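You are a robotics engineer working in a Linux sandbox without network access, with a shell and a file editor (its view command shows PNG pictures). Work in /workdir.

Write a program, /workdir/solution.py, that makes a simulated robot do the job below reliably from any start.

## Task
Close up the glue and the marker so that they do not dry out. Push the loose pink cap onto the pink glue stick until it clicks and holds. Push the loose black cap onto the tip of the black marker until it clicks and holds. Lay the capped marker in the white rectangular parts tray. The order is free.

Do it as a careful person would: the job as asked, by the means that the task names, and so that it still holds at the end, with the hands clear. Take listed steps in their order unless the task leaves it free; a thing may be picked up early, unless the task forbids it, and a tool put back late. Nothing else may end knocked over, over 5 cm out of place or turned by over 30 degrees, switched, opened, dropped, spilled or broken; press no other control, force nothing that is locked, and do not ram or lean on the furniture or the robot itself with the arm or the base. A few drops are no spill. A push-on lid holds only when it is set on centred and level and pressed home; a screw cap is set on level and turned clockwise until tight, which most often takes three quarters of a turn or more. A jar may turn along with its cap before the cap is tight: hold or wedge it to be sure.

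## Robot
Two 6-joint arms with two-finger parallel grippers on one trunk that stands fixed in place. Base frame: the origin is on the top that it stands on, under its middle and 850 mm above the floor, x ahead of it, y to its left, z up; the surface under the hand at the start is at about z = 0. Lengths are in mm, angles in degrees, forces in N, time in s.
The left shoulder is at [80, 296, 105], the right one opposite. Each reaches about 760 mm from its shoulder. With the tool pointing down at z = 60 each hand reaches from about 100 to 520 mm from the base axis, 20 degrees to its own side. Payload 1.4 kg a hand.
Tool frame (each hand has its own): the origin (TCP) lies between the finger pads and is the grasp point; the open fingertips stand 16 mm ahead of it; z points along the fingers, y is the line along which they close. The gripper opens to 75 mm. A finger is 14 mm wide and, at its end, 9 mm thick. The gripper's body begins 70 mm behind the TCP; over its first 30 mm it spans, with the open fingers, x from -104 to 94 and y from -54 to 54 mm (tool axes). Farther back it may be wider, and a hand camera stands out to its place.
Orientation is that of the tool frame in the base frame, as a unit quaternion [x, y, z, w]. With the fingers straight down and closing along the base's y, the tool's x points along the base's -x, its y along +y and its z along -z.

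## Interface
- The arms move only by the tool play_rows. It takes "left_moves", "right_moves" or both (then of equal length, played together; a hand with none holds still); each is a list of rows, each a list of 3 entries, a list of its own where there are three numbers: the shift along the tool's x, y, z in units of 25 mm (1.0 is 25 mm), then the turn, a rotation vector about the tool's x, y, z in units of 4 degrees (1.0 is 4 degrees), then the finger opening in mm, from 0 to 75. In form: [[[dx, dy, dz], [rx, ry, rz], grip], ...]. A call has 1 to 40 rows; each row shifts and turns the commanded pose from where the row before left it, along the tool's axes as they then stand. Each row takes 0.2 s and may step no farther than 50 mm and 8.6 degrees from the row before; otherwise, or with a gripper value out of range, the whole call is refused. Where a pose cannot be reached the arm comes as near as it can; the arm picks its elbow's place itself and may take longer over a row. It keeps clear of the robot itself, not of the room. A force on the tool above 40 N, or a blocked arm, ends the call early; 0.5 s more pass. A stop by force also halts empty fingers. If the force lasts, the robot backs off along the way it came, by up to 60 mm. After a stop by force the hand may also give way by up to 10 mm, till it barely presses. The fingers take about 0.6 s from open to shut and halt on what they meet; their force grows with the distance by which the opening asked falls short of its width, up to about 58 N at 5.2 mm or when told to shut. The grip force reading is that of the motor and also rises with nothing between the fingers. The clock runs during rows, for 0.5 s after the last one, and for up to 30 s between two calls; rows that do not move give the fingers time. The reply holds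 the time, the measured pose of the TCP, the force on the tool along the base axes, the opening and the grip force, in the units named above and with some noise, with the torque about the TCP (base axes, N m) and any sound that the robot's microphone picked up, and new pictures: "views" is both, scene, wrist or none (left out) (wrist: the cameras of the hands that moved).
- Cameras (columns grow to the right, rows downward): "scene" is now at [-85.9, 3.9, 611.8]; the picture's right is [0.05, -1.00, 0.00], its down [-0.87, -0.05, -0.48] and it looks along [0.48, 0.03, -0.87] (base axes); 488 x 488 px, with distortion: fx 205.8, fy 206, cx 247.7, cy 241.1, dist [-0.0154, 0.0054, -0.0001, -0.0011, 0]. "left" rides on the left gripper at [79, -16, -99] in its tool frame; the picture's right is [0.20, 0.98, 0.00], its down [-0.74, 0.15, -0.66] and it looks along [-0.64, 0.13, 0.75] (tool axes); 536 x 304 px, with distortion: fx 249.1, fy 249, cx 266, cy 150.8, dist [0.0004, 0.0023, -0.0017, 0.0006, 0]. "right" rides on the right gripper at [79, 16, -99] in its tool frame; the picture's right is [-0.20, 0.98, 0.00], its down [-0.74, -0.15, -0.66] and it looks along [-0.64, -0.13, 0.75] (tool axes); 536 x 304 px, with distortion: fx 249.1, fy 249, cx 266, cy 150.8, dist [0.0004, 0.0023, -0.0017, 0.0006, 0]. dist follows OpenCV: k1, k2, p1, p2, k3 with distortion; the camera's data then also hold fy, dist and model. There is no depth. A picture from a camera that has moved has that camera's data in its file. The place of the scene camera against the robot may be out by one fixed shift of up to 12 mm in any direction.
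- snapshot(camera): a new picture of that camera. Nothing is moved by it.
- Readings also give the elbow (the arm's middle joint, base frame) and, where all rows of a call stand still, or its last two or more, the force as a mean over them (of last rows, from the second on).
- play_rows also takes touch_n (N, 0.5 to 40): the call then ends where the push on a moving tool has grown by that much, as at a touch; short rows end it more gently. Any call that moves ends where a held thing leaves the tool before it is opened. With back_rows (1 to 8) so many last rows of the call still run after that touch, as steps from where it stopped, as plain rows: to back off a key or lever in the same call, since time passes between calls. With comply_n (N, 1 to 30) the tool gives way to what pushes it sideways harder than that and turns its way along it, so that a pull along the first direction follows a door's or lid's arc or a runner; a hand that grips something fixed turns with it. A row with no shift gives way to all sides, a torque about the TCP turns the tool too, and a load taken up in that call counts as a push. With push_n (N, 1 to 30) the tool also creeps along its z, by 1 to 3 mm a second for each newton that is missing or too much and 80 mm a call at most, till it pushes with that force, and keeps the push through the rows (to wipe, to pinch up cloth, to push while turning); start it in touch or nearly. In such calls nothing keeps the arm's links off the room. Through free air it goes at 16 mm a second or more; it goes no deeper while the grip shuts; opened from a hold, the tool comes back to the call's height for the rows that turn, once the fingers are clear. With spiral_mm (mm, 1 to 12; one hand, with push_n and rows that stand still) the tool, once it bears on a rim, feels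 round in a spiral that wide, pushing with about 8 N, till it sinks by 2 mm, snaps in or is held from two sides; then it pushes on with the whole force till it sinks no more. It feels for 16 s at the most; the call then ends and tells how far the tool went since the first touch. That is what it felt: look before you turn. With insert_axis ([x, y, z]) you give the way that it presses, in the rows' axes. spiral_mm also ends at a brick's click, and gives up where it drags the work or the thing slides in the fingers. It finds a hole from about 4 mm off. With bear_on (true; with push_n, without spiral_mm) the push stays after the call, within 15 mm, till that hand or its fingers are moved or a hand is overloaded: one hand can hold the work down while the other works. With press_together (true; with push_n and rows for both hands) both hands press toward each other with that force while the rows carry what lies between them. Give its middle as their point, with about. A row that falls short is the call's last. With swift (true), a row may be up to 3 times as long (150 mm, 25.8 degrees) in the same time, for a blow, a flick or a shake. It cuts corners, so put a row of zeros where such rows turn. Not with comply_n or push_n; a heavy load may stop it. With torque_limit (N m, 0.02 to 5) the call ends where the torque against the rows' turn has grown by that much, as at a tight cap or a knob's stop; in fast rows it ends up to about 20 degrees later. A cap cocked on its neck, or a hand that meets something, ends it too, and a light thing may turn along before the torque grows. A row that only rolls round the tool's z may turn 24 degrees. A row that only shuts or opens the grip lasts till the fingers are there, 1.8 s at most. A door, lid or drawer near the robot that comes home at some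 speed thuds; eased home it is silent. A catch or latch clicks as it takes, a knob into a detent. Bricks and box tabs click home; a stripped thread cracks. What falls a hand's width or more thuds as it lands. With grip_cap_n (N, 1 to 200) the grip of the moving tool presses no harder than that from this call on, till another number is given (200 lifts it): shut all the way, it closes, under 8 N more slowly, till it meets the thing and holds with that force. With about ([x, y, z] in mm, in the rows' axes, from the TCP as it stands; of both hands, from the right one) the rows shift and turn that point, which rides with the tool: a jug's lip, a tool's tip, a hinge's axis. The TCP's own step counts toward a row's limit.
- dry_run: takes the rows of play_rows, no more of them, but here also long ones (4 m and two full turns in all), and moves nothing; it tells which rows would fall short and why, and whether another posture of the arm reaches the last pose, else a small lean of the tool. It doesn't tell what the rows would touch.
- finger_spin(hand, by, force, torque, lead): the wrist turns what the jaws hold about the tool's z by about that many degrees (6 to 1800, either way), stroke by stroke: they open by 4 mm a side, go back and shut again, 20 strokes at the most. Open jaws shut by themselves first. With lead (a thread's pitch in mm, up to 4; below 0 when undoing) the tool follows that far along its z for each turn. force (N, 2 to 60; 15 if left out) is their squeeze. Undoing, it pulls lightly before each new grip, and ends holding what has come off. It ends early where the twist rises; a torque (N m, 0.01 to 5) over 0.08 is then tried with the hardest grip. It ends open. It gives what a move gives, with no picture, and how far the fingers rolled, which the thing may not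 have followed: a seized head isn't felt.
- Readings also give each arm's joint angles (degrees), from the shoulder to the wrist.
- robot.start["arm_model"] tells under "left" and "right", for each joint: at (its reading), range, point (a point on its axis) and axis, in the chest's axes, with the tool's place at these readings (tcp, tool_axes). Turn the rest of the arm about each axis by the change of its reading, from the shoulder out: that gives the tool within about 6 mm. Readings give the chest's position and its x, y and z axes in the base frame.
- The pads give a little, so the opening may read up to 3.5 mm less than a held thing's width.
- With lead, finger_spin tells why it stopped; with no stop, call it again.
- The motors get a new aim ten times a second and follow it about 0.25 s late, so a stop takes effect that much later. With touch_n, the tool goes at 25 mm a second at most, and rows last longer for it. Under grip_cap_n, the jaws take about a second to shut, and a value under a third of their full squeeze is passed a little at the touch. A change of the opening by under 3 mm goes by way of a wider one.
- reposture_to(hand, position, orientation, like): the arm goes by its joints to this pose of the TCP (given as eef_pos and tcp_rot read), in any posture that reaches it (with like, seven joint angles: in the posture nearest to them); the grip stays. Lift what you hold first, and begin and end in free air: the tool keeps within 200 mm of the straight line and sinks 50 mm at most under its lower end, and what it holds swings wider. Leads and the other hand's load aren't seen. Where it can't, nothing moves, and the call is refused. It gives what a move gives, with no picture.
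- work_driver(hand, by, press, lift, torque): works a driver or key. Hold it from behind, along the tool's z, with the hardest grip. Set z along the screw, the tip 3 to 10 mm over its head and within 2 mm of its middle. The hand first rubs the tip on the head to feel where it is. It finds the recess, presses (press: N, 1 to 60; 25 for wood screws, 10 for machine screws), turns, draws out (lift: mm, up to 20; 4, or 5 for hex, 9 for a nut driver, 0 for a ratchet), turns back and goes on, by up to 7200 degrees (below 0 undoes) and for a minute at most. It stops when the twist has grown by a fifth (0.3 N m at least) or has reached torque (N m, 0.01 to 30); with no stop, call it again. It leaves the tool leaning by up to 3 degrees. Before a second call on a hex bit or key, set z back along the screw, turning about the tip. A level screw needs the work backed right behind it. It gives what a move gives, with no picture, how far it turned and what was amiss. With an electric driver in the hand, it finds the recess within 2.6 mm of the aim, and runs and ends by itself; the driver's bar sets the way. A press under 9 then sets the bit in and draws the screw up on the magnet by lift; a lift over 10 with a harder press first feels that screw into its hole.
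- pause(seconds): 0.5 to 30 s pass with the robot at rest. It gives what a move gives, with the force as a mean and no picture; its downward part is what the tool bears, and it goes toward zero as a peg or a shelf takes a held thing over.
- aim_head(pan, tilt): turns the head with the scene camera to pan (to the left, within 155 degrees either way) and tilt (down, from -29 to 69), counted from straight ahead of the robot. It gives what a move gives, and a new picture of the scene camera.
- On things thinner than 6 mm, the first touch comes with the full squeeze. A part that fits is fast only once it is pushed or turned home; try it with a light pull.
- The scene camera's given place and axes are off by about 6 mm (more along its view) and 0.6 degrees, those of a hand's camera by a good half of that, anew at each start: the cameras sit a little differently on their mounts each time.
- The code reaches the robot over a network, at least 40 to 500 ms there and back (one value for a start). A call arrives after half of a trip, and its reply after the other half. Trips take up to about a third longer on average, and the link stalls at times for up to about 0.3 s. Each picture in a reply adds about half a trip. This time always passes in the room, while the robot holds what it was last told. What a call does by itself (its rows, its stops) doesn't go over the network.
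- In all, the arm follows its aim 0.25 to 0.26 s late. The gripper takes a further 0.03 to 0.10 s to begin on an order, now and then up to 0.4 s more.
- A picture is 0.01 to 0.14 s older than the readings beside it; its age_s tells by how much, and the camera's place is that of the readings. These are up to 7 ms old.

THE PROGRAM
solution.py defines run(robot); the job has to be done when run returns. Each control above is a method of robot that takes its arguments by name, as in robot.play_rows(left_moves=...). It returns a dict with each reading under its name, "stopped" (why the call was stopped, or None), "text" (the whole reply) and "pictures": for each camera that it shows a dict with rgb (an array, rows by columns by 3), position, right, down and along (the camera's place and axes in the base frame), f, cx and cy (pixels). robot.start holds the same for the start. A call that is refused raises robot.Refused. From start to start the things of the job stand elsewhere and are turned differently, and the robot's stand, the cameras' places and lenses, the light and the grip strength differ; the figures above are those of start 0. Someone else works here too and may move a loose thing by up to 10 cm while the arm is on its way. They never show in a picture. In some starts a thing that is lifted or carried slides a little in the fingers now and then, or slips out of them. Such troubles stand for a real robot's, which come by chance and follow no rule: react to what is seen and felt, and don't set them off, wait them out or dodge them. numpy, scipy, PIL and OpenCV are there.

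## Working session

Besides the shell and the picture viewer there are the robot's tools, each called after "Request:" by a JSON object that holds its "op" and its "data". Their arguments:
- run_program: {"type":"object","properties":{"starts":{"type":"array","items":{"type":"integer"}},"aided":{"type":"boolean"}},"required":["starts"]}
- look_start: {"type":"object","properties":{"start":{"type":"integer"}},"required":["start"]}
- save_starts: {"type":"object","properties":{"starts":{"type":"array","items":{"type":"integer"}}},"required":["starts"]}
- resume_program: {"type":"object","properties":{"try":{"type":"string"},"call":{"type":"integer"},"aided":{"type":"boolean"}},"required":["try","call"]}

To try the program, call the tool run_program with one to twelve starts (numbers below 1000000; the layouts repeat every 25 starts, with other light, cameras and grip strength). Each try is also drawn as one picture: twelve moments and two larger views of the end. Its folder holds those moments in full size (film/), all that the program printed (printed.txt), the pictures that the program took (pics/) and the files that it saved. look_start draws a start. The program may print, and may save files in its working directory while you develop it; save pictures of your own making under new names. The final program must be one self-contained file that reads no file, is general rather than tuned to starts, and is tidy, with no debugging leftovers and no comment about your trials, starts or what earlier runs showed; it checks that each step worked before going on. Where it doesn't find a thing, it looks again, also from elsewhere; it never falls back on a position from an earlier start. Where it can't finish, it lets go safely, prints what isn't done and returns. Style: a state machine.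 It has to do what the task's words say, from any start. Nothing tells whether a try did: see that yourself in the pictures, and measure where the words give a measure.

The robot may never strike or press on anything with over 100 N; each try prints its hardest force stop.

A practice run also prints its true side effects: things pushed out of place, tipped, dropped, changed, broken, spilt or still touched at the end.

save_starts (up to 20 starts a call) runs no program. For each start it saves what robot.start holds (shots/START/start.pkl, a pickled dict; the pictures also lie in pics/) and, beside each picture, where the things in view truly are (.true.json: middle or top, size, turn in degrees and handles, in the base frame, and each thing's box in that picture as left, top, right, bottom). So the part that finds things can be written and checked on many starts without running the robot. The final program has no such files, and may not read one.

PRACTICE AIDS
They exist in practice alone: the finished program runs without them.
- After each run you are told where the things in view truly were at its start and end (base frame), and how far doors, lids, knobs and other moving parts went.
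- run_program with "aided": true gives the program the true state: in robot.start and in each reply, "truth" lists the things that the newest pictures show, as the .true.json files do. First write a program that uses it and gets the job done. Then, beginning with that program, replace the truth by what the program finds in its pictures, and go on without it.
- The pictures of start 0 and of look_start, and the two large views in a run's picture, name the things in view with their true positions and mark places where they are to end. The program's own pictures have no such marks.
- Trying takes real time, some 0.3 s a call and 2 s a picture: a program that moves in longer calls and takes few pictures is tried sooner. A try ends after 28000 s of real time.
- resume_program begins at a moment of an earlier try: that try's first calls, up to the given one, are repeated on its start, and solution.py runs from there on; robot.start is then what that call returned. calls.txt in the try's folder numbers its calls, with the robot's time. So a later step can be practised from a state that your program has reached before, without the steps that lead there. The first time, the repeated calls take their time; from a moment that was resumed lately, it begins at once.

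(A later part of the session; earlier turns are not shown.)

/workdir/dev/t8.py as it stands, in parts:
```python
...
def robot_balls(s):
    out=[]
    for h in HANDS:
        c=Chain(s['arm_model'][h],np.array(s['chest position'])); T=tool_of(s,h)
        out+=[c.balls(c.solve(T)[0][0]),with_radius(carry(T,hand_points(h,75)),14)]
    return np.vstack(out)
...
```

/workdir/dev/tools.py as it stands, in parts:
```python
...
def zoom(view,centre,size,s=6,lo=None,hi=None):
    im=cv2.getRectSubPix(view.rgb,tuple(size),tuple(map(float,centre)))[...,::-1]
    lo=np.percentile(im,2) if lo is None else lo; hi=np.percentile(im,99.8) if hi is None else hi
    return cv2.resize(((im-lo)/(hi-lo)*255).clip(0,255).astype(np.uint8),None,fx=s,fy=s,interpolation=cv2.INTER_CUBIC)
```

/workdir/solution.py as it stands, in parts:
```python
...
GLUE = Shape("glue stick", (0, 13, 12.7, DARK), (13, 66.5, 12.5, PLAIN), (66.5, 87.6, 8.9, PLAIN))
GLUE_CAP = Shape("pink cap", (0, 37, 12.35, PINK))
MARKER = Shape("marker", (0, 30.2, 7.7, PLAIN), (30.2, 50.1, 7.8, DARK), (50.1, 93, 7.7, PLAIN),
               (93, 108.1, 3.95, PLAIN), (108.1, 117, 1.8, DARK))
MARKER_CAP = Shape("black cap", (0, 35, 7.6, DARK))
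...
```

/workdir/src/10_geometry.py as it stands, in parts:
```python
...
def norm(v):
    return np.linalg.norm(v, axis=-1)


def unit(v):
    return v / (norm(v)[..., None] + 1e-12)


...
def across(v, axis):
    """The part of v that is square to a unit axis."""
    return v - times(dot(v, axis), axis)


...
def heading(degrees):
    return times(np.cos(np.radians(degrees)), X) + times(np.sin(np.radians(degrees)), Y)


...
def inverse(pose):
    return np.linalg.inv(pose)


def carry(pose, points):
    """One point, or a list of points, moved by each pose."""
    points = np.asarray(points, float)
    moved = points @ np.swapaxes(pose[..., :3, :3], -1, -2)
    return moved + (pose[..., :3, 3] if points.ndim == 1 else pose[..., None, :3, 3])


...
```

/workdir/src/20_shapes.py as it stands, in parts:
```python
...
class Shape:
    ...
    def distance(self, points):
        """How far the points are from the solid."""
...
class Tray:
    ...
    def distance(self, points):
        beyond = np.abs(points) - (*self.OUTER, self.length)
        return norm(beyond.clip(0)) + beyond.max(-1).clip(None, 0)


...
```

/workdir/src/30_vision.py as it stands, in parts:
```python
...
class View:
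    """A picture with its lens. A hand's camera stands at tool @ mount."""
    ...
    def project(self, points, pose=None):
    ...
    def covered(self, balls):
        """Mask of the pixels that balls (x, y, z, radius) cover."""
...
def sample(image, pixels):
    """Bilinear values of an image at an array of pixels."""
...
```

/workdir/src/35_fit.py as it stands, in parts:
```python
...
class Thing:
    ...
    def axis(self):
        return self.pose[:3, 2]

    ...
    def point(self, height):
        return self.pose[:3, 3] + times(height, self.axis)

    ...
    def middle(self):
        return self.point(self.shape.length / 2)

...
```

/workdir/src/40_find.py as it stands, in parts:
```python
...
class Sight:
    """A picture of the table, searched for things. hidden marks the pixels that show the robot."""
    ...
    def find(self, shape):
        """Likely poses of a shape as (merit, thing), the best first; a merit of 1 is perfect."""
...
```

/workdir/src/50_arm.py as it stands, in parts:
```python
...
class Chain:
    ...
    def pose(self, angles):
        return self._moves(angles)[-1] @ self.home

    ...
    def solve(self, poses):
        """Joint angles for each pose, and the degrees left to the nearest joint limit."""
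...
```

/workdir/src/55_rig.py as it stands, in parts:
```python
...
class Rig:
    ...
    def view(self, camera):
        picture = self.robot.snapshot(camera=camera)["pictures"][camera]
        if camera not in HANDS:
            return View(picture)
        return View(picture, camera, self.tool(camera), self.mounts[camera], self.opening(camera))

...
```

```bash
cd /workdir && cat dev/dbg.py dev/tools.py dev/t8.py dev/build.py; echo ------; cat dev/e5.py; echo -----; cat dev/e7.py
```

```text
import pickle, time
np.set_printoptions(precision=2, suppress=True, linewidth=200)
def drawfit(F, v, s=2, size=(200, 170), gamma=0.8, label=''):
    view = F.views[v]; allp = []
    for (vv, t), (points, edges, normals, w) in F.found.items():
        if vv != v or not len(points): continue
        px = view.project(carry(F.placed[t].pose, points), F._eye(F.tools, v))
        good = (np.abs(((px-edges)*normals).sum(1)) < .8) & (w > .2)
        allp += list(zip(px, good))
    P = np.array([a[0] for a in allp]) if allp else np.array([[268, 152.]])
    c = ((P.min(0)+P.max(0))/2).clip(0, view.size)
    wh = np.array(size).astype(int)
    o = np.round(c-wh/2).astype(int)
    im = cv2.copyMakeBorder((255*(view.rgb[..., ::-1]/255)**gamma).astype(np.uint8), 300, 300, 300, 300, 0)[o[1]+300:o[1]+300+wh[1], o[0]+300:o[0]+300+wh[0]]
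    im = cv2.resize(im, None, fx=s, fy=s, interpolation=cv2.INTER_CUBIC)
    for p, g in allp:
        cv2.circle(im, tuple(int(round(a)) for a in (p-o+.5)*s-.5), 1, (0, 255, 0) if g else (255, 0, 0), -1)
    cv2.putText(im, label, (3, 14), 0, 0.5, (0, 255, 255), 1)
    return im
def truth(r, name):
    for th in r.get('truth', []):
        if th['name'] == name: return th
FITS = []
_fit_init = Fit.__init__
def _logged(self, views, things, doubt, errors, *a, **k):
    t0 = time.time()
    errors0 = {h: e.copy() for h, e in errors.items()}
    _fit_init(self, views, things, doubt, errors, *a, **k)
    n = len(FITS); FITS.append(0)
    print('  fit', n, [t.shape.name for t in things], doubt, ' '.join('%s%d:%.2f/%d' % (h[0], t, s, self.count[h, t]) for (h, t), s in self.support.items()),
          ' '.join('%s%s' % (h[0], e.round(1)) for h, e in self.errors.items()), '%.1fs' % (time.time()-t0))
    for v in range(len(views)):
        cv2.imwrite('fit%03d%s.png' % (n, views[v].hand[0]), drawfit(self, v, label='%d %s' % (n, views[v].hand)))
    pickle.dump(dict(views=[dict(rgb=v.rgb.astype(np.uint8), f=v.focus[0], fy=v.focus[1], cx=v.centre[0], cy=v.centre[1], dist=v.dist, position=v.pose[:3, 3], right=v.pose[:3, 0], down=v.pose[:3, 1], along=v.pose[:3, 2], hand=v.hand, tool=v.tool, mount=v.mount, opening=v.opening) for v in views],
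                     things=[(t.shape.name, t.pose, t.hand) for t in things], doubt=doubt, errors=errors0, out=[(t.shape.name, t.pose, t.hand) for t in self.things], out_errors=self.errors,
                     others=[(t.shape.name, t.pose, t.hand) for t in self.others]), open('fit%03d.pkl' % n, 'wb'))
Fit.__init__ = _logged
LOG = []
_play = Rig.play
def _play_logged(self, paths, *a, **k):
    ok = _play(self, paths, *a, **k)
    r = {key: v for key, v in self.reply.items() if key != 'pictures'}
    LOG.append((r, {h: p.copy() for h, p in self.command.items()}, list(paths)))
    pickle.dump(LOG, open('log.pkl', 'wb'))
    extra = [l for l in r['text'].split('\n') if not l.startswith(('left', 'right', 'chest', 'head', 'time_s', 'stops so far', 'stopped in'))]
    if extra or not ok: print('  !', r['time_s'], r['stopped'], extra)
    return ok
Rig.play = _play_logged
import sys, glob, pickle, json, time
sys.path.insert(0, '/workdir/dev')
from mont import mont
src = ''.join(open(f).read() for f in sorted(glob.glob('/workdir/src/*.py')))
exec(compile(src, 'sol', 'exec'))
np.set_printoptions(precision=2, suppress=True, linewidth=170)
def tool_of(r, h): return frame(Rotation.from_quat(r[h+'_tcp_rot']).as_matrix(), r[h+'_eef_pos'])
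def mkview(r, h, mount=None): return View(r['pictures'][h], h, tool_of(r, h), mount, r[h+'_opening'])
def truth(r, name):
    for th in r.get('truth', []):
        if th['name'] == name: return th
def drawfit(F, v, s=3, size=None, gamma=0.8):
    view = F.views[v]; allp = []
    for (vv, t), (points, edges, normals, w) in F.found.items():
        if vv != v or not len(points): continue
        px = view.project(carry(F.placed[t].pose, points), F._eye(F.tools, v))
        good = (np.abs(((px-edges)*normals).sum(1)) < .8) & (w > .2)
        allp += list(zip(px, good))
    P = np.array([a[0] for a in allp]) if allp else np.array([[268, 152.]])
    c = (P.min(0)+P.max(0))/2
    wh = np.array(size if size else np.ptp(P, axis=0)+30).astype(int)
    o = np.round(c-wh/2).astype(int)
    im = cv2.copyMakeBorder((255*(view.rgb[..., ::-1]/255)**gamma).astype(np.uint8), 300, 300, 300, 300, 0)[o[1]+300:o[1]+300+wh[1], o[0]+300:o[0]+300+wh[0]]
    im = cv2.resize(im, None, fx=s, fy=s, interpolation=cv2.INTER_CUBIC)
    for p, g in allp:
        cv2.circle(im, tuple(int(round(a)) for a in (p-o+.5)*s-.5), 1, (0, 255, 0) if g else (255, 0, 0), -1)
    return im
SHAPES={s.name:s for s in (GLUE,GLUE_CAP,MARKER,MARKER_CAP)}
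def loadfit(f):
    d=pickle.load(open(f,'rb'))
    mk=lambda l:[Thing(SHAPES[n],p,h) for n,p,h in l]
    d['views']=[View(v,v['hand'],v['tool'],v['mount'],v['opening']) for v in d['views']]
    for k in ('things','out','others'): d[k]=mk(d[k])
    return d
def refit(d,**k): return Fit(d['views'],d['things'],k.get('doubt',d['doubt']),d['errors'],d['others'])
def zoom(view,centre,size,s=6,lo=None,hi=None):
    im=cv2.getRectSubPix(view.rgb,tuple(size),tuple(map(float,centre)))[...,::-1]
    lo=np.percentile(im,2) if lo is None else lo; hi=np.percentile(im,99.8) if hi is None else hi
    return cv2.resize(((im-lo)/(hi-lo)*255).clip(0,255).astype(np.uint8),None,fx=s,fy=s,interpolation=cv2.INTER_CUBIC)
from tools import *
def robot_balls(s):
    out=[]
    for h in HANDS:
        c=Chain(s['arm_model'][h],np.array(s['chest position'])); T=tool_of(s,h)
        out+=[c.balls(c.solve(T)[0][0]),with_radius(carry(T,hand_points(h,75)),14)]
    return np.vstack(out)
if __name__=='__main__':
  for k in range(int(sys.argv[1]),int(sys.argv[2])):
    s=pickle.load(open(f'/workdir/shots/{k}/start.pkl','rb')); v=View(s['pictures']['scene'])
    T={x['name']:x for x in json.load(open(f'/workdir/shots/{k}/pics/000_scene.true.json'))['things']}
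    t0=time.time(); S=Sight(v,v.covered(robot_balls(s))); o=f'{k:2d}'
    for sh,n in ((GLUE,'glue stick'),(GLUE_CAP,'glue cap'),(MARKER,'marker'),(MARKER_CAP,'marker cap'),(TRAY,'puzzle tray')):
        f=S.find(sh)
        if n not in T: o+=f' | -  {f[0][0]:.2f}'; continue
        c=np.array(T[n]['centre']); good=[(m,t) for m,t in f if norm(t.middle-c)<25 and (t.upright==(sh is not MARKER)) and (sh is not MARKER or t.axis[1]>.9)]
        bad=[(m,t) for m,t in f if norm(t.middle-c)>=25]; twin=[(m,t) for m,t in f if norm(t.middle-c)<25 and not any(t is g[1] for g in good)]
        if not good: o+=f' | MISS {f[0][0]:.2f}'; continue
        e=norm(good[0][1].middle-c)
        o+=f' | {good[0][0]:.2f} {e:2.0f}'
        if sh is TRAY: o+=f" y{(bearing(good[0][1].pose[:3,0])-T[n]['yaw']+90)%180-90:.0f}"
        else: o+=f' b{bad[0][0] if bad else -1:5.2f} t{twin[0][0] if twin else -1:5.2f}'
    print(o,round(time.time()-t0,1))
import sys, glob
files = sorted(glob.glob('/workdir/src/*.py')) + ['/workdir/dev/%s.py' % a for a in sys.argv[1:]]
open('/workdir/solution.py', 'w').write(''.join(open(f).read() for f in files).rstrip('\n') + '\n')
------

def run(robot):
    rig = Rig(robot)
    T = {n: np.array(truth(robot.start, n)['centre']) * (1, 1, 0) for n in ('glue stick', 'glue cap')}
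    def att(h, p, pitch, yaw=0): return attitude(bearing(np.array(p) - rig.chains[h].base) + yaw, pitch)
    park = {h: frame(attitude(-SIDE[h]*40, 25), [250, 270*SIDE[h], 190]) for h in HANDS}
    rig.play({h: line(rig.command[h], park[h]) for h in HANDS})
    vs = {h: [rig.view(h)] for h in HANDS}
    rig.play({h: [park[h]] for h in HANDS}, {h: 25 for h in HANDS})
    for h in HANDS:
        rig.mounts[h], sup = calibrate_mount(vs[h] + [rig.view(h)]); print(h, rig.mounts[h][:3, 3], sup)
    def measure(hands, things, doubt):
        F = Fit([rig.view(h) for h in hands], things, doubt, rig.errors)
        rig.errors.update(F.errors)
        for a, b in zip(things, F.things): a.pose = b.pose
        return F
    rig.grip['left'] = 75
    cap = Thing(GLUE_CAP, frame(np.eye(3), T['glue cap'])); stick = Thing(GLUE, frame(np.eye(3), T['glue stick']))
    h = 'right'; R = att(h, cap.middle, 27)
    def grasp(back): return frame(R, cap.point(25) - R @ [-1, 0, 8 + back])
    rig.grip[h] = 50
    rig.move(h, shifted(grasp(100), 30*Z))
    rig.move(h, grasp(70))
    measure([h], [cap], 25)
    rig.move(h, rig.aimed(h, grasp(25)))
    measure([h], [cap], 6)
    rig.move(h, rig.aimed(h, grasp(0)), 15)
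    measure([h], [cap], 4)
    cap = Thing(GLUE_CAP, inverse(rig.true_tool(h)) @ cap.pose, h); print(cap.point(25), cap.axis)
    rig.set_grip(h, 0); pass
    rig.move(h, shifted(rig.command[h], 125*Z))
    measure([h], [cap], 6); print(cap.point(25), cap.axis, rig.opening(h))
    yaw = bearing(stick.middle - rig.chains[h].base)
    yl = bearing(stick.middle - rig.chains['left'].base)
    d = (yaw - yl - 90) / 2; yaw -= d; yl += d
    print('yaws', yaw, yl)
    R = attitude(yaw, 27); R = turn_between(R @ cap.axis, Z) @ R
    over = frame(R, stick.point(stick.shape.length + 30) - R @ cap.point(0))
    rig.move(h, over)
    Rl = attitude(yl, 25); eye = rig.mounts['left']
    watch = frame(Rl, stick.point(80) - Rl @ (eye[:3, 3] + 190 * eye[:3, 2]))
    print('room', rig.chains['left'].solve(watch)[1], rig.chains[h].solve(over)[1], watch[:3, 3])
    rig.move('left', shifted(watch, 40*Z)); rig.move('left', watch)
    def state(F):
        c, b = F.placed; loc = carry(inverse(b.pose), c.point(0))
        print('mouth', loc, 'tilt', b.pose[:3, :3].T @ c.axis * 57.3, 'inhand', cap.point(25), cap.axis*57.3, 'cmd-read', rig.command[h][:3, 3] - rig.tool(h)[:3, 3], 'F', rig.force(h))
    def aim(F, height):
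        c, b = F.placed
        g = swung(F.tools[h], turn_between(c.axis, b.axis), c.point(0))
        return rig.aimed(h, shifted(g, b.point(height) - c.point(0)))
    F = measure(HANDS, [cap, stick], 25); state(F)
    for height in (100, 95, 92, 90):
        rig.move(h, aim(F, height), 10)
        F = measure(HANDS, [cap, stick], 4); state(F)
    for k in range(10):
        rig.move(h, shifted(rig.command[h], -3*Z), 2)
        F = measure(HANDS, [cap, stick], 4); state(F)
        print([(t['centre'], t['tilt']) for t in (truth(rig.reply, 'glue cap'), truth(rig.reply, 'glue stick')) if t])
        if np.linalg.norm(rig.command[h][:3, 3] - rig.tool(h)[:3, 3]) > 14: break
-----

def run(robot):
    rig = Rig(robot)
    T = {'marker': np.array(truth(robot.start, 'marker')['centre'])}; T['marker cap'] = T['marker'] + (30, 62, 0)
    def att(h, p, pitch, yaw=0): return attitude(bearing(np.array(p) - rig.chains[h].base) + yaw, pitch)
    def joint(h, goal):
        c = rig.chains[h]; (a, b), room = c.solve(np.array([rig.command[h], goal])); print('room', h, room)
        n = int(np.abs(b - a).max() / 3) + 1
        path = [rig.command[h]] + [c.pose(a + (b - a) * (i + 1) / n) for i in range(n)]
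        rig.play({h: sum((line(p, q) for p, q in zip(path, path[1:])), [])})
    park = {h: frame(attitude(-SIDE[h]*40, 25), [250, 270*SIDE[h], 190]) for h in HANDS}
    rig.play({h: line(rig.command[h], park[h]) for h in HANDS})
    vs = {h: [rig.view(h)] for h in HANDS}
    rig.play({h: [park[h]] for h in HANDS}, {h: 25 for h in HANDS})
    for h in HANDS:
        rig.mounts[h], sup = calibrate_mount(vs[h] + [rig.view(h)]); print(h, rig.mounts[h][:3, 3], sup)
    def measure(hands, things, doubt):
        F = Fit([rig.view(h) for h in hands], things, doubt, rig.errors)
        rig.errors.update(F.errors)
        for a, b in zip(things, F.things): a.pose = b.pose
        return F
    cap = Thing(MARKER_CAP, frame(np.eye(3), T['marker cap'] * (1, 1, 0))); pen = Thing(MARKER, axis_frame(Y, T['marker'] - 58.5*Y))
    h = 'left'
    def grasp(back):
        R = attitude(bearing(-pen.axis), 0)
        return frame(R, pen.point(76) - R @ [0, 0, 11.5 + back])
    rig.grip[h] = 45
    joint(h, grasp(90))
    measure([h], [pen], 25)
    rig.move(h, rig.aimed(h, grasp(30)))
    measure([h], [pen], 6)
    rig.move(h, rig.aimed(h, grasp(0)), 15)
    measure([h], [pen], 4)
    pen = Thing(MARKER, inverse(rig.true_tool(h)) @ pen.pose, h); print(pen.point(76), pen.axis)
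    rig.set_grip(h, 0)
    rig.move(h, shifted(rig.command[h], 100*Z))
    measure([h], [pen], 6); print(pen.point(76), pen.axis, rig.opening(h))
    joint(h, park[h])
    h = 'right'; R = att(h, cap.middle, 30)
    def grasp(back): return frame(R, cap.point(25) - R @ [-1, 0, 8 + back])
    rig.grip[h] = 45
    joint(h, shifted(grasp(100), 30*Z))
    rig.move(h, grasp(70))
    measure([h], [cap], 25)
    rig.move(h, rig.aimed(h, grasp(25)))
    measure([h], [cap], 6)
    rig.move(h, rig.aimed(h, grasp(0)), 15)
    measure([h], [cap], 4)
    cap = Thing(MARKER_CAP, inverse(rig.true_tool(h)) @ cap.pose, h); print(cap.point(25), cap.axis)
    rig.set_grip(h, 0)
    rig.move(h, shifted(rig.command[h], 80*Z))
    measure([h], [cap], 6); print(cap.point(25), cap.axis, rig.opening(h))
    def own(t):
        e = rig.mounts[t.hand][:3, 3] * (1, 0, 1) - t.point(0); x = unit(e - t.axis * (e @ t.axis))
        return frame(np.column_stack([x, np.cross(t.axis, x), t.axis]), t.point(0))
    def junction(roll):
        u = turn(Z * -170) @ turn(-Y * 22) @ X; top = unit(Z - u * u[2]); m = turn(u * roll) @ top
        return frame(np.column_stack([m, np.cross(u, m), u]), [240, 0, 110])
    TL = junction(45) @ frame(np.eye(3), -93*Z) @ inverse(own(pen))
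    TR = lambda gap: junction(-45) @ frame(np.eye(3), gap*Z) @ inverse(own(cap))
    joint('right', TR(90)); joint('left', TL)
    rig.move('right', TR(50))
    def state(F):
        c, b = F.placed; loc = carry(inverse(b.pose), c.point(0))
        print('mouth', loc, 'tilt', (b.pose[:3, :3].T @ c.axis * 57.3)[:2], 'inhand', cap.point(25), pen.point(76), 'F', rig.force('left'), rig.force('right'), 'lag', [float(np.linalg.norm(rig.command[k][:3, 3] - rig.tool(k)[:3, 3]).round(1)) for k in HANDS])
    def aim(F, height):
        c, b = F.placed
        g = swung(F.tools[h], turn_between(c.axis, b.axis), c.point(0))
        return rig.aimed(h, shifted(g, b.point(height) - c.point(0)))
    F = measure(HANDS, [cap, pen], 25); state(F)
    for height in (132, 126, 122, 119, 115):
        rig.move(h, aim(F, height), 10)
        F = measure(HANDS, [cap, pen], 4); state(F)
    for k in range(14):
        rig.move(h, rig.command[h] @ frame(np.eye(3), -3*cap.axis), 2); snap = 'snap' in rig.reply['text']
        F = measure(HANDS, [cap, pen], 4); state(F)
        if snap: break
    for k in range(3):
        rig.move(h, rig.command[h] @ frame(np.eye(3), 8*cap.axis), 2)
        F = measure(HANDS, [cap, pen], 4); state(F)
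```

View /workdir/start0/pics/000_scene.png

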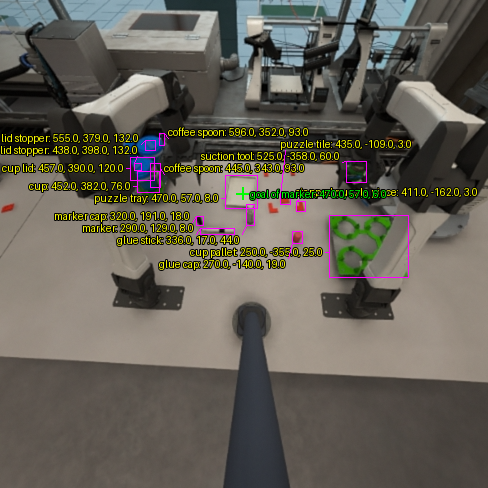

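```bash
cd /workdir/dev && cat > t9.py <<'EOF'
from t8 import *
rows={}
ims=[]
for k in range(0,65):
    s=pickle.load(open(f'/workdir/shots/{k}/start.pkl','rb')); v=View(s['pictures']['scene'])
    T={x['name']:x for x in json.load(open(f'/workdir/shots/{k}/pics/000_scene.true.json'))['things']}
    S=Sight(v,v.covered(robot_balls(s)))
    r=[]
    for sh,n in ((GLUE,'glue stick'),(GLUE_CAP,'glue cap'),(MARKER,'marker'),(MARKER_CAP,'marker cap')):
        if n not in T: continue
        c=np.array(T[n]['centre']); f=S.find(sh)
        good=[(m,t) for m,t in f if norm(t.middle-c)<25 and (t.upright==(sh is not MARKER)) and (sh is not MARKER or t.axis[1]>.9)]
        if not good: print('miss',k,n); continue
        t=good[0][1]; cell=tuple(np.round((t.middle[:2]-GROUND[0,0,:2])/CELL).astype(int))
        ray=unit(S.eye-t.middle); front=unit(across(ray,t.axis))
        for i,(a,b,rad,look) in enumerate(sh.sections):
            p=t.point((a+b)/2)+front*rad
            rows.setdefault((n,i),[]).append(sample(v.even,v.project(p[None]))[0]/S.level[cell])
        if k%6==0: r.append(zoom(v,v.project(t.middle),(44,44),4,0,255))
    if r and len(r)==4: ims.append(np.vstack(r))
for k,v in rows.items(): print(k,np.percentile(v,10,axis=0),np.median(v,axis=0),np.percentile(v,90,axis=0))
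cv2.imwrite('/tmp/a.png',np.hstack(ims[:8]))
EOF
python t9.py
```

```text
miss 55 glue cap
('glue stick', 0) [0.31 0.31 0.31] [0.45 0.44 0.43] [0.58 0.58 0.57]
('glue stick', 1) [0.57 0.57 0.55] [0.62 0.62 0.6 ] [0.69 0.68 0.66]
('glue stick', 2) [0.66 0.66 0.65] [0.74 0.75 0.72] [0.8  0.81 0.8 ]
('glue cap', 0) [0.84 0.3  0.39] [1.02 0.42 0.52] [1.18 0.52 0.64]
('marker', 0) [0.99 1.   0.98] [1.07 1.09 1.09] [1.14 1.16 1.15]
('marker', 1) [0.13 0.13 0.12] [0.16 0.16 0.15] [0.19 0.19 0.19]
('marker', 2) [0.98 1.   0.99] [1.06 1.07 1.06] [1.1  1.12 1.11]
('marker', 3) [0.82 0.82 0.82] [0.97 0.98 0.97] [1.09 1.11 1.11]
('marker', 4) [0.26 0.23 0.22] [0.49 0.47 0.46] [0.61 0.6  0.6 ]
('marker cap', 0) [0.1  0.09 0.08] [0.11 0.1  0.1 ] [0.12 0.12 0.12]
```

View /tmp/a.png

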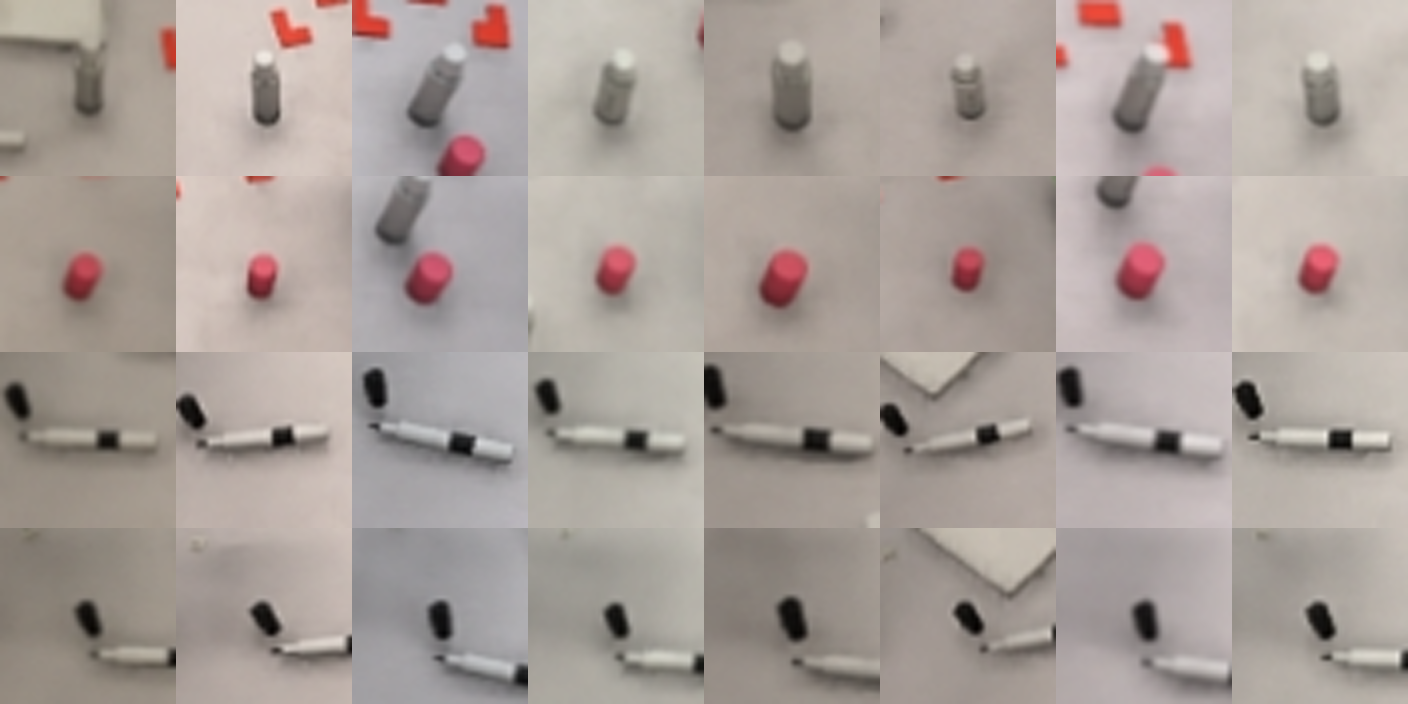

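```bash
cd /workdir/dev && sed -i 's/^COLOUR = .*/COLOUR = {PLAIN: (1.0, 1.0, 1.0), DARK: (0.2, 0.2, 0.2), PINK: (1.22, 0.47, 0.6)}/' ../src/40_find.py && cat > t10.py <<'EOF'
from t8 import *
NAMES=((GLUE,'glue stick'),(GLUE_CAP,'glue cap'),(MARKER,'marker'),(MARKER_CAP,'marker cap'))
for k in range(int(sys.argv[1]),int(sys.argv[2])):
    s=pickle.load(open(f'/workdir/shots/{k}/start.pkl','rb')); v=View(s['pictures']['scene'])
    T={x['name']:x for x in json.load(open(f'/workdir/shots/{k}/pics/000_scene.true.json'))['things']}
    S=Sight(v,v.covered(robot_balls(s))); o=f'{k:2d}'
    C=[np.array(T[n]['centre']) for _,n in NAMES if n in T]
    for sh,n in NAMES:
        if n not in T: o+=' | -'; continue
        c=np.array(T[n]['centre']); f=S.find(sh)
        good=[(m,t) for m,t in f if norm(t.middle-c)<25 and (t.upright==(sh is not MARKER)) and (sh is not MARKER or t.axis[1]>.9)]
        bad=[(m,t) for m,t in f if min(sh.distance(carry(inverse(t.pose),x)) for x in C)>=22]
        o+=f' | {good[0][0] if good else -1:.2f}'
        if bad: o+=f" b{bad[0][0]:5.2f}{'U' if bad[0][1].upright else 'L'}({bad[0][1].middle[0]:3.0f},{bad[0][1].middle[1]:4.0f})"
    print(o)
EOF
python t10.py 30 60
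```

```text
30 | 0.48 b 0.36L(114, 417) | 0.55 | 0.63 b 0.12L(111, 294) | 0.82 b 0.45U(103, 395)
31 | 0.66 b 0.33L(139, 420) | 0.42 | 0.49 b 0.11L(508, 182) | 0.78 b 0.55U(110, 415)
32 | 0.57 b 0.29L(465,-442) | 0.49 | 0.50 b 0.14L(451,-438) | 0.78 b 0.54U(107, 420)
33 | 0.61 b 0.40L(124,-435) | - | 0.62 b 0.17L(140, 305) | 0.84 b 0.62L(583,-288)
34 | 0.59 b 0.42L(104, 436) | - | 0.56 b 0.21L(588,-280) | 0.67 b 0.65L(571,-277)
35 | 0.44 b 0.43L(126, 434) | - | 0.58 b 0.14L(478,-467) | 0.75 b 0.36L(109, 412)
36 | 0.56 b 0.41L(117, 442) | - | 0.58 b 0.27L(349, 158) | -
37 | 0.54 b 0.33L(153, 341) | 0.46 | 0.40 b 0.13L(472,-462) | 0.65 b 0.36L(136, 319)
38 | 0.56 b 0.43L(122, 419) | 0.58 | 0.55 b 0.13L(116, 298) | 0.77 b 0.52U(108, 397)
39 | 0.57 b 0.44L(102, 433) | - | 0.57 b 0.30L(338, 155) | -
40 | 0.49 b 0.34L(116,-424) | 0.48 | 0.50 b 0.12L(103, 403) | 0.76 b 0.53U(104, 420)
41 | 0.61 b 0.44L(110, 429) | - | 0.66 b 0.17L(121, 308) | 0.85 b 0.61L(580,-279)
42 | 0.58 b 0.36L(123,-447) | - | 0.49 b 0.12L(122,-437) | 0.60 b 0.45U(113,-424)
43 | 0.50 b 0.38L( 97,-433) | 0.57 | 0.56 b 0.13L( 97, 381) | 0.78 b 0.52U(101, 404)
44 | 0.54 b 0.37L(159, 335) | 0.43 | 0.44 b 0.14L(127, 298) | 0.73 b 0.41L(141, 313)
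45 | 0.42 b 0.47L(118, 449) | - | 0.68 b 0.27L(345, 157) | -
46 | 0.51 b 0.29L(166, 329) | 0.52 | 0.52 b 0.11L(131, 289) | 0.74 b 0.34L(142, 297)
47 | 0.50 b 0.38L(113,-435) | 0.61 | 0.62 b 0.12L(105, 369) | 0.88 b 0.50U(108, 391)
48 | 0.50 b 0.40L(108,-438) | 0.55 | 0.47 b 0.11L(101, 361) | 0.70 b 0.53U( 94,-416)
49 | 0.44 b 0.37L( 92,-421) | 0.57 | 0.57 b 0.29U(153,  58) | 0.76 b 0.51U( 82, 409)
50 | 0.56 b 0.46L(119, 435) | 0.49 | 0.62 b 0.11L(114, 304) | 0.83 b 0.54U(105, 412)
51 | 0.58 b 0.44L(135,-418) | - | 0.46 b 0.23L(611,-276) | 0.66 b 0.58L(592,-273)
52 | 0.51 b 0.41L(104,-436) | 0.55 | 0.64 b 0.12L( 93, 376) | 0.82 b 0.51U( 98, 393)
53 | 0.61 b 0.34L(138, 327) | 0.59 | 0.61 b 0.32U(252, -78) | 0.82 b 0.54U( 84, 400)
54 | 0.58 b 0.41L(114, 435) | 0.53 | 0.69 b 0.13L(114, 310) | 0.85 b 0.54U(102, 412)
55 | 0.55 b 0.33L(170, 328) | 0.54 | 0.63 b 0.11L(132, 294) | 0.81 b 0.45U(122,-420)
56 | 0.48 b 0.36L(116,-431) | 0.64 | 0.71 b 0.12L( 95, 388) | 0.87 b 0.48U( 96, 408)
57 | 0.60 b 0.32L(157, 341) | 0.41 | 0.40 b 0.13L(124, 302) | 0.73 b 0.50U(116, 403)
58 | 0.64 b 0.34L(114, 421) | - | 0.54 b 0.41U(273,  32) | 0.76 b 0.67L(556,-284)
59 | 0.64 b 0.59L(102,-442) | - | 0.65 b 0.27L( 98,-429) | 0.84 b 0.64L(577,-288)
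```

```bash
cd /workdir && python - <<'EOF'
import pickle, numpy as np
s=pickle.load(open('shots/0/start.pkl','rb'))
for k,v in s['arm_model']['left'].items(): print(k,np.round(v,2).tolist())
print([k for k in s])
EOF
cat > src/60_plan.py <<'EOF'
# ---------------------------------------------------------------- free space

AMPLE_ANGLE, AMPLE_GAP = 14.0, 25.0  # to a joint's limit and to an obstacle: a margin of 1
VOXELS = np.stack(np.meshgrid(np.arange(100, 621, 8.0), np.arange(-520, 521, 8.0),
                              np.arange(4, 160, 10.0), indexing="ij"), -1)
POLE = np.array([(-5 - 0.21 * z, 0, z) + 26 * heading(angle)
                 for z in range(0, 520, 12) for angle in range(0, 360, 30)])
SPHERE = np.array([np.sqrt(1 - z * z) * heading(137.5 * i) + z * Z
                   for i, z in enumerate(np.linspace(-0.98, 0.98, 60))])


class Clutter:
    """Where other things may stand: as high as their outlines in the head's pictures allow.

    Red parts lie flat and the green pallet is low; what is blue or dark may be tall.
    """

    def __init__(self):
        self.marked = np.zeros(VOXELS.shape[:3], bool)

    def update(self, sight, things):
        red, green, blue = np.moveaxis(sight.view.even, -1, 0)
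        dark = sight.view.even.max(2) < 0.3
        tall = np.select([red > 1.6 * green + 0.1, green > 1.4 * blue + 0.1,
                          dark | (blue > 1.4 * red + 0.1)], [8.0, 58.0, 160.0]).astype(np.float32)
        tall = cv2.morphologyEx(tall, cv2.MORPH_CLOSE, np.ones((7, 7)))
        pixels = sight.view.project(VOXELS)
        seen = sight.shows(pixels)
        self.marked[seen] = (sample(tall, pixels) > VOXELS[..., 2])[seen]
        floor = VOXELS[:, :, 0]
        self.marked[sight.at_base(floor)] = False
        for thing in things:
            self.marked[thing.shape.distance(carry(inverse(thing.pose), floor)) < 28] = False

    def points(self):
        return VOXELS[np.logical_and.accumulate(self.marked, axis=2)]


class Space:
    """The room that one hand has. points ride on its tool; those marked low may near the table."""

    def __init__(self, chain, points, low, obstacles):
        self.chain, self.points, self.low, self.tree = chain, points, low, cKDTree(obstacles)

    def clearance(self, angles):
        """The least gap (mm) between the arm and anything else, for each set of joint angles."""
        points = carry(self.chain.pose(angles), self.points)
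        balls = self.chain.balls(angles)[:, 4:]
        to_base = np.maximum(norm((points - self.chain.base)[..., :2]) - 55, points[..., 2] - 160)
        return np.min([self.tree.query(points, distance_upper_bound=50)[0].min(1),
                       (self.tree.query(balls[..., :3], distance_upper_bound=110)[0]
                        - balls[..., 3]).min(1),
                       points[:, ~self.low, 2].min(1), to_base.min(1)], axis=0)

    def margin(self, *stages):
        """The least margin over some stages, each a stack of poses; at zero there is no room."""
        solved = [self.chain.solve(poses) for poses in stages]
        margin = np.min([room for _, room in solved], axis=0) / AMPLE_ANGLE
        for angles, _ in solved:
            if (open_ := margin > 0).any():
                margin[open_] = np.minimum(margin[open_], self.clearance(angles[open_]) / AMPLE_GAP)
        return np.minimum(margin, 1.0)


EOF
```

```text
at [12.15, 24.55, 0.0, 72.96, 82.19, 89.65, 11.81]
range [[-148.0, 173.0], [-88.0, 118.0], [0.0, 0.0], [2.0, 175.0], [-88.0, 88.0], [2.0, 178.0], [-118.0, 118.0]]
point [[60.0, 300.0, -40.9], [79.5, 295.8, 0.0], [79.5, 295.8, 0.0], [186.8, 272.7, 240.2], [431.9, 219.9, 267.6], [470.9, 211.5, 193.9], [432.4, 219.6, 158.3]]
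axis [[0.0, 0.0, -1.0], [0.21, 0.98, 0.0], [0.0, 0.0, 0.0], [0.21, 0.98, 0.0], [0.21, 0.98, 0.0], [0.98, -0.21, 0.01], [-0.0, 0.01, 1.0]]Traceback (most recent call last):
  File "<stdin>", line 3, in <module>
    return _wrapfunc(a, 'round', decimals=decimals, out=out)
    return _wrapit(obj, method, *args, **kwds)
    result = getattr(arr, method)(*args, **kwds)
numpy._core._exceptions._UFuncOutputCastingError: Cannot cast ufunc 'multiply' output from dtype('float64') to dtype('bool') with casting rule 'same_kind'
```

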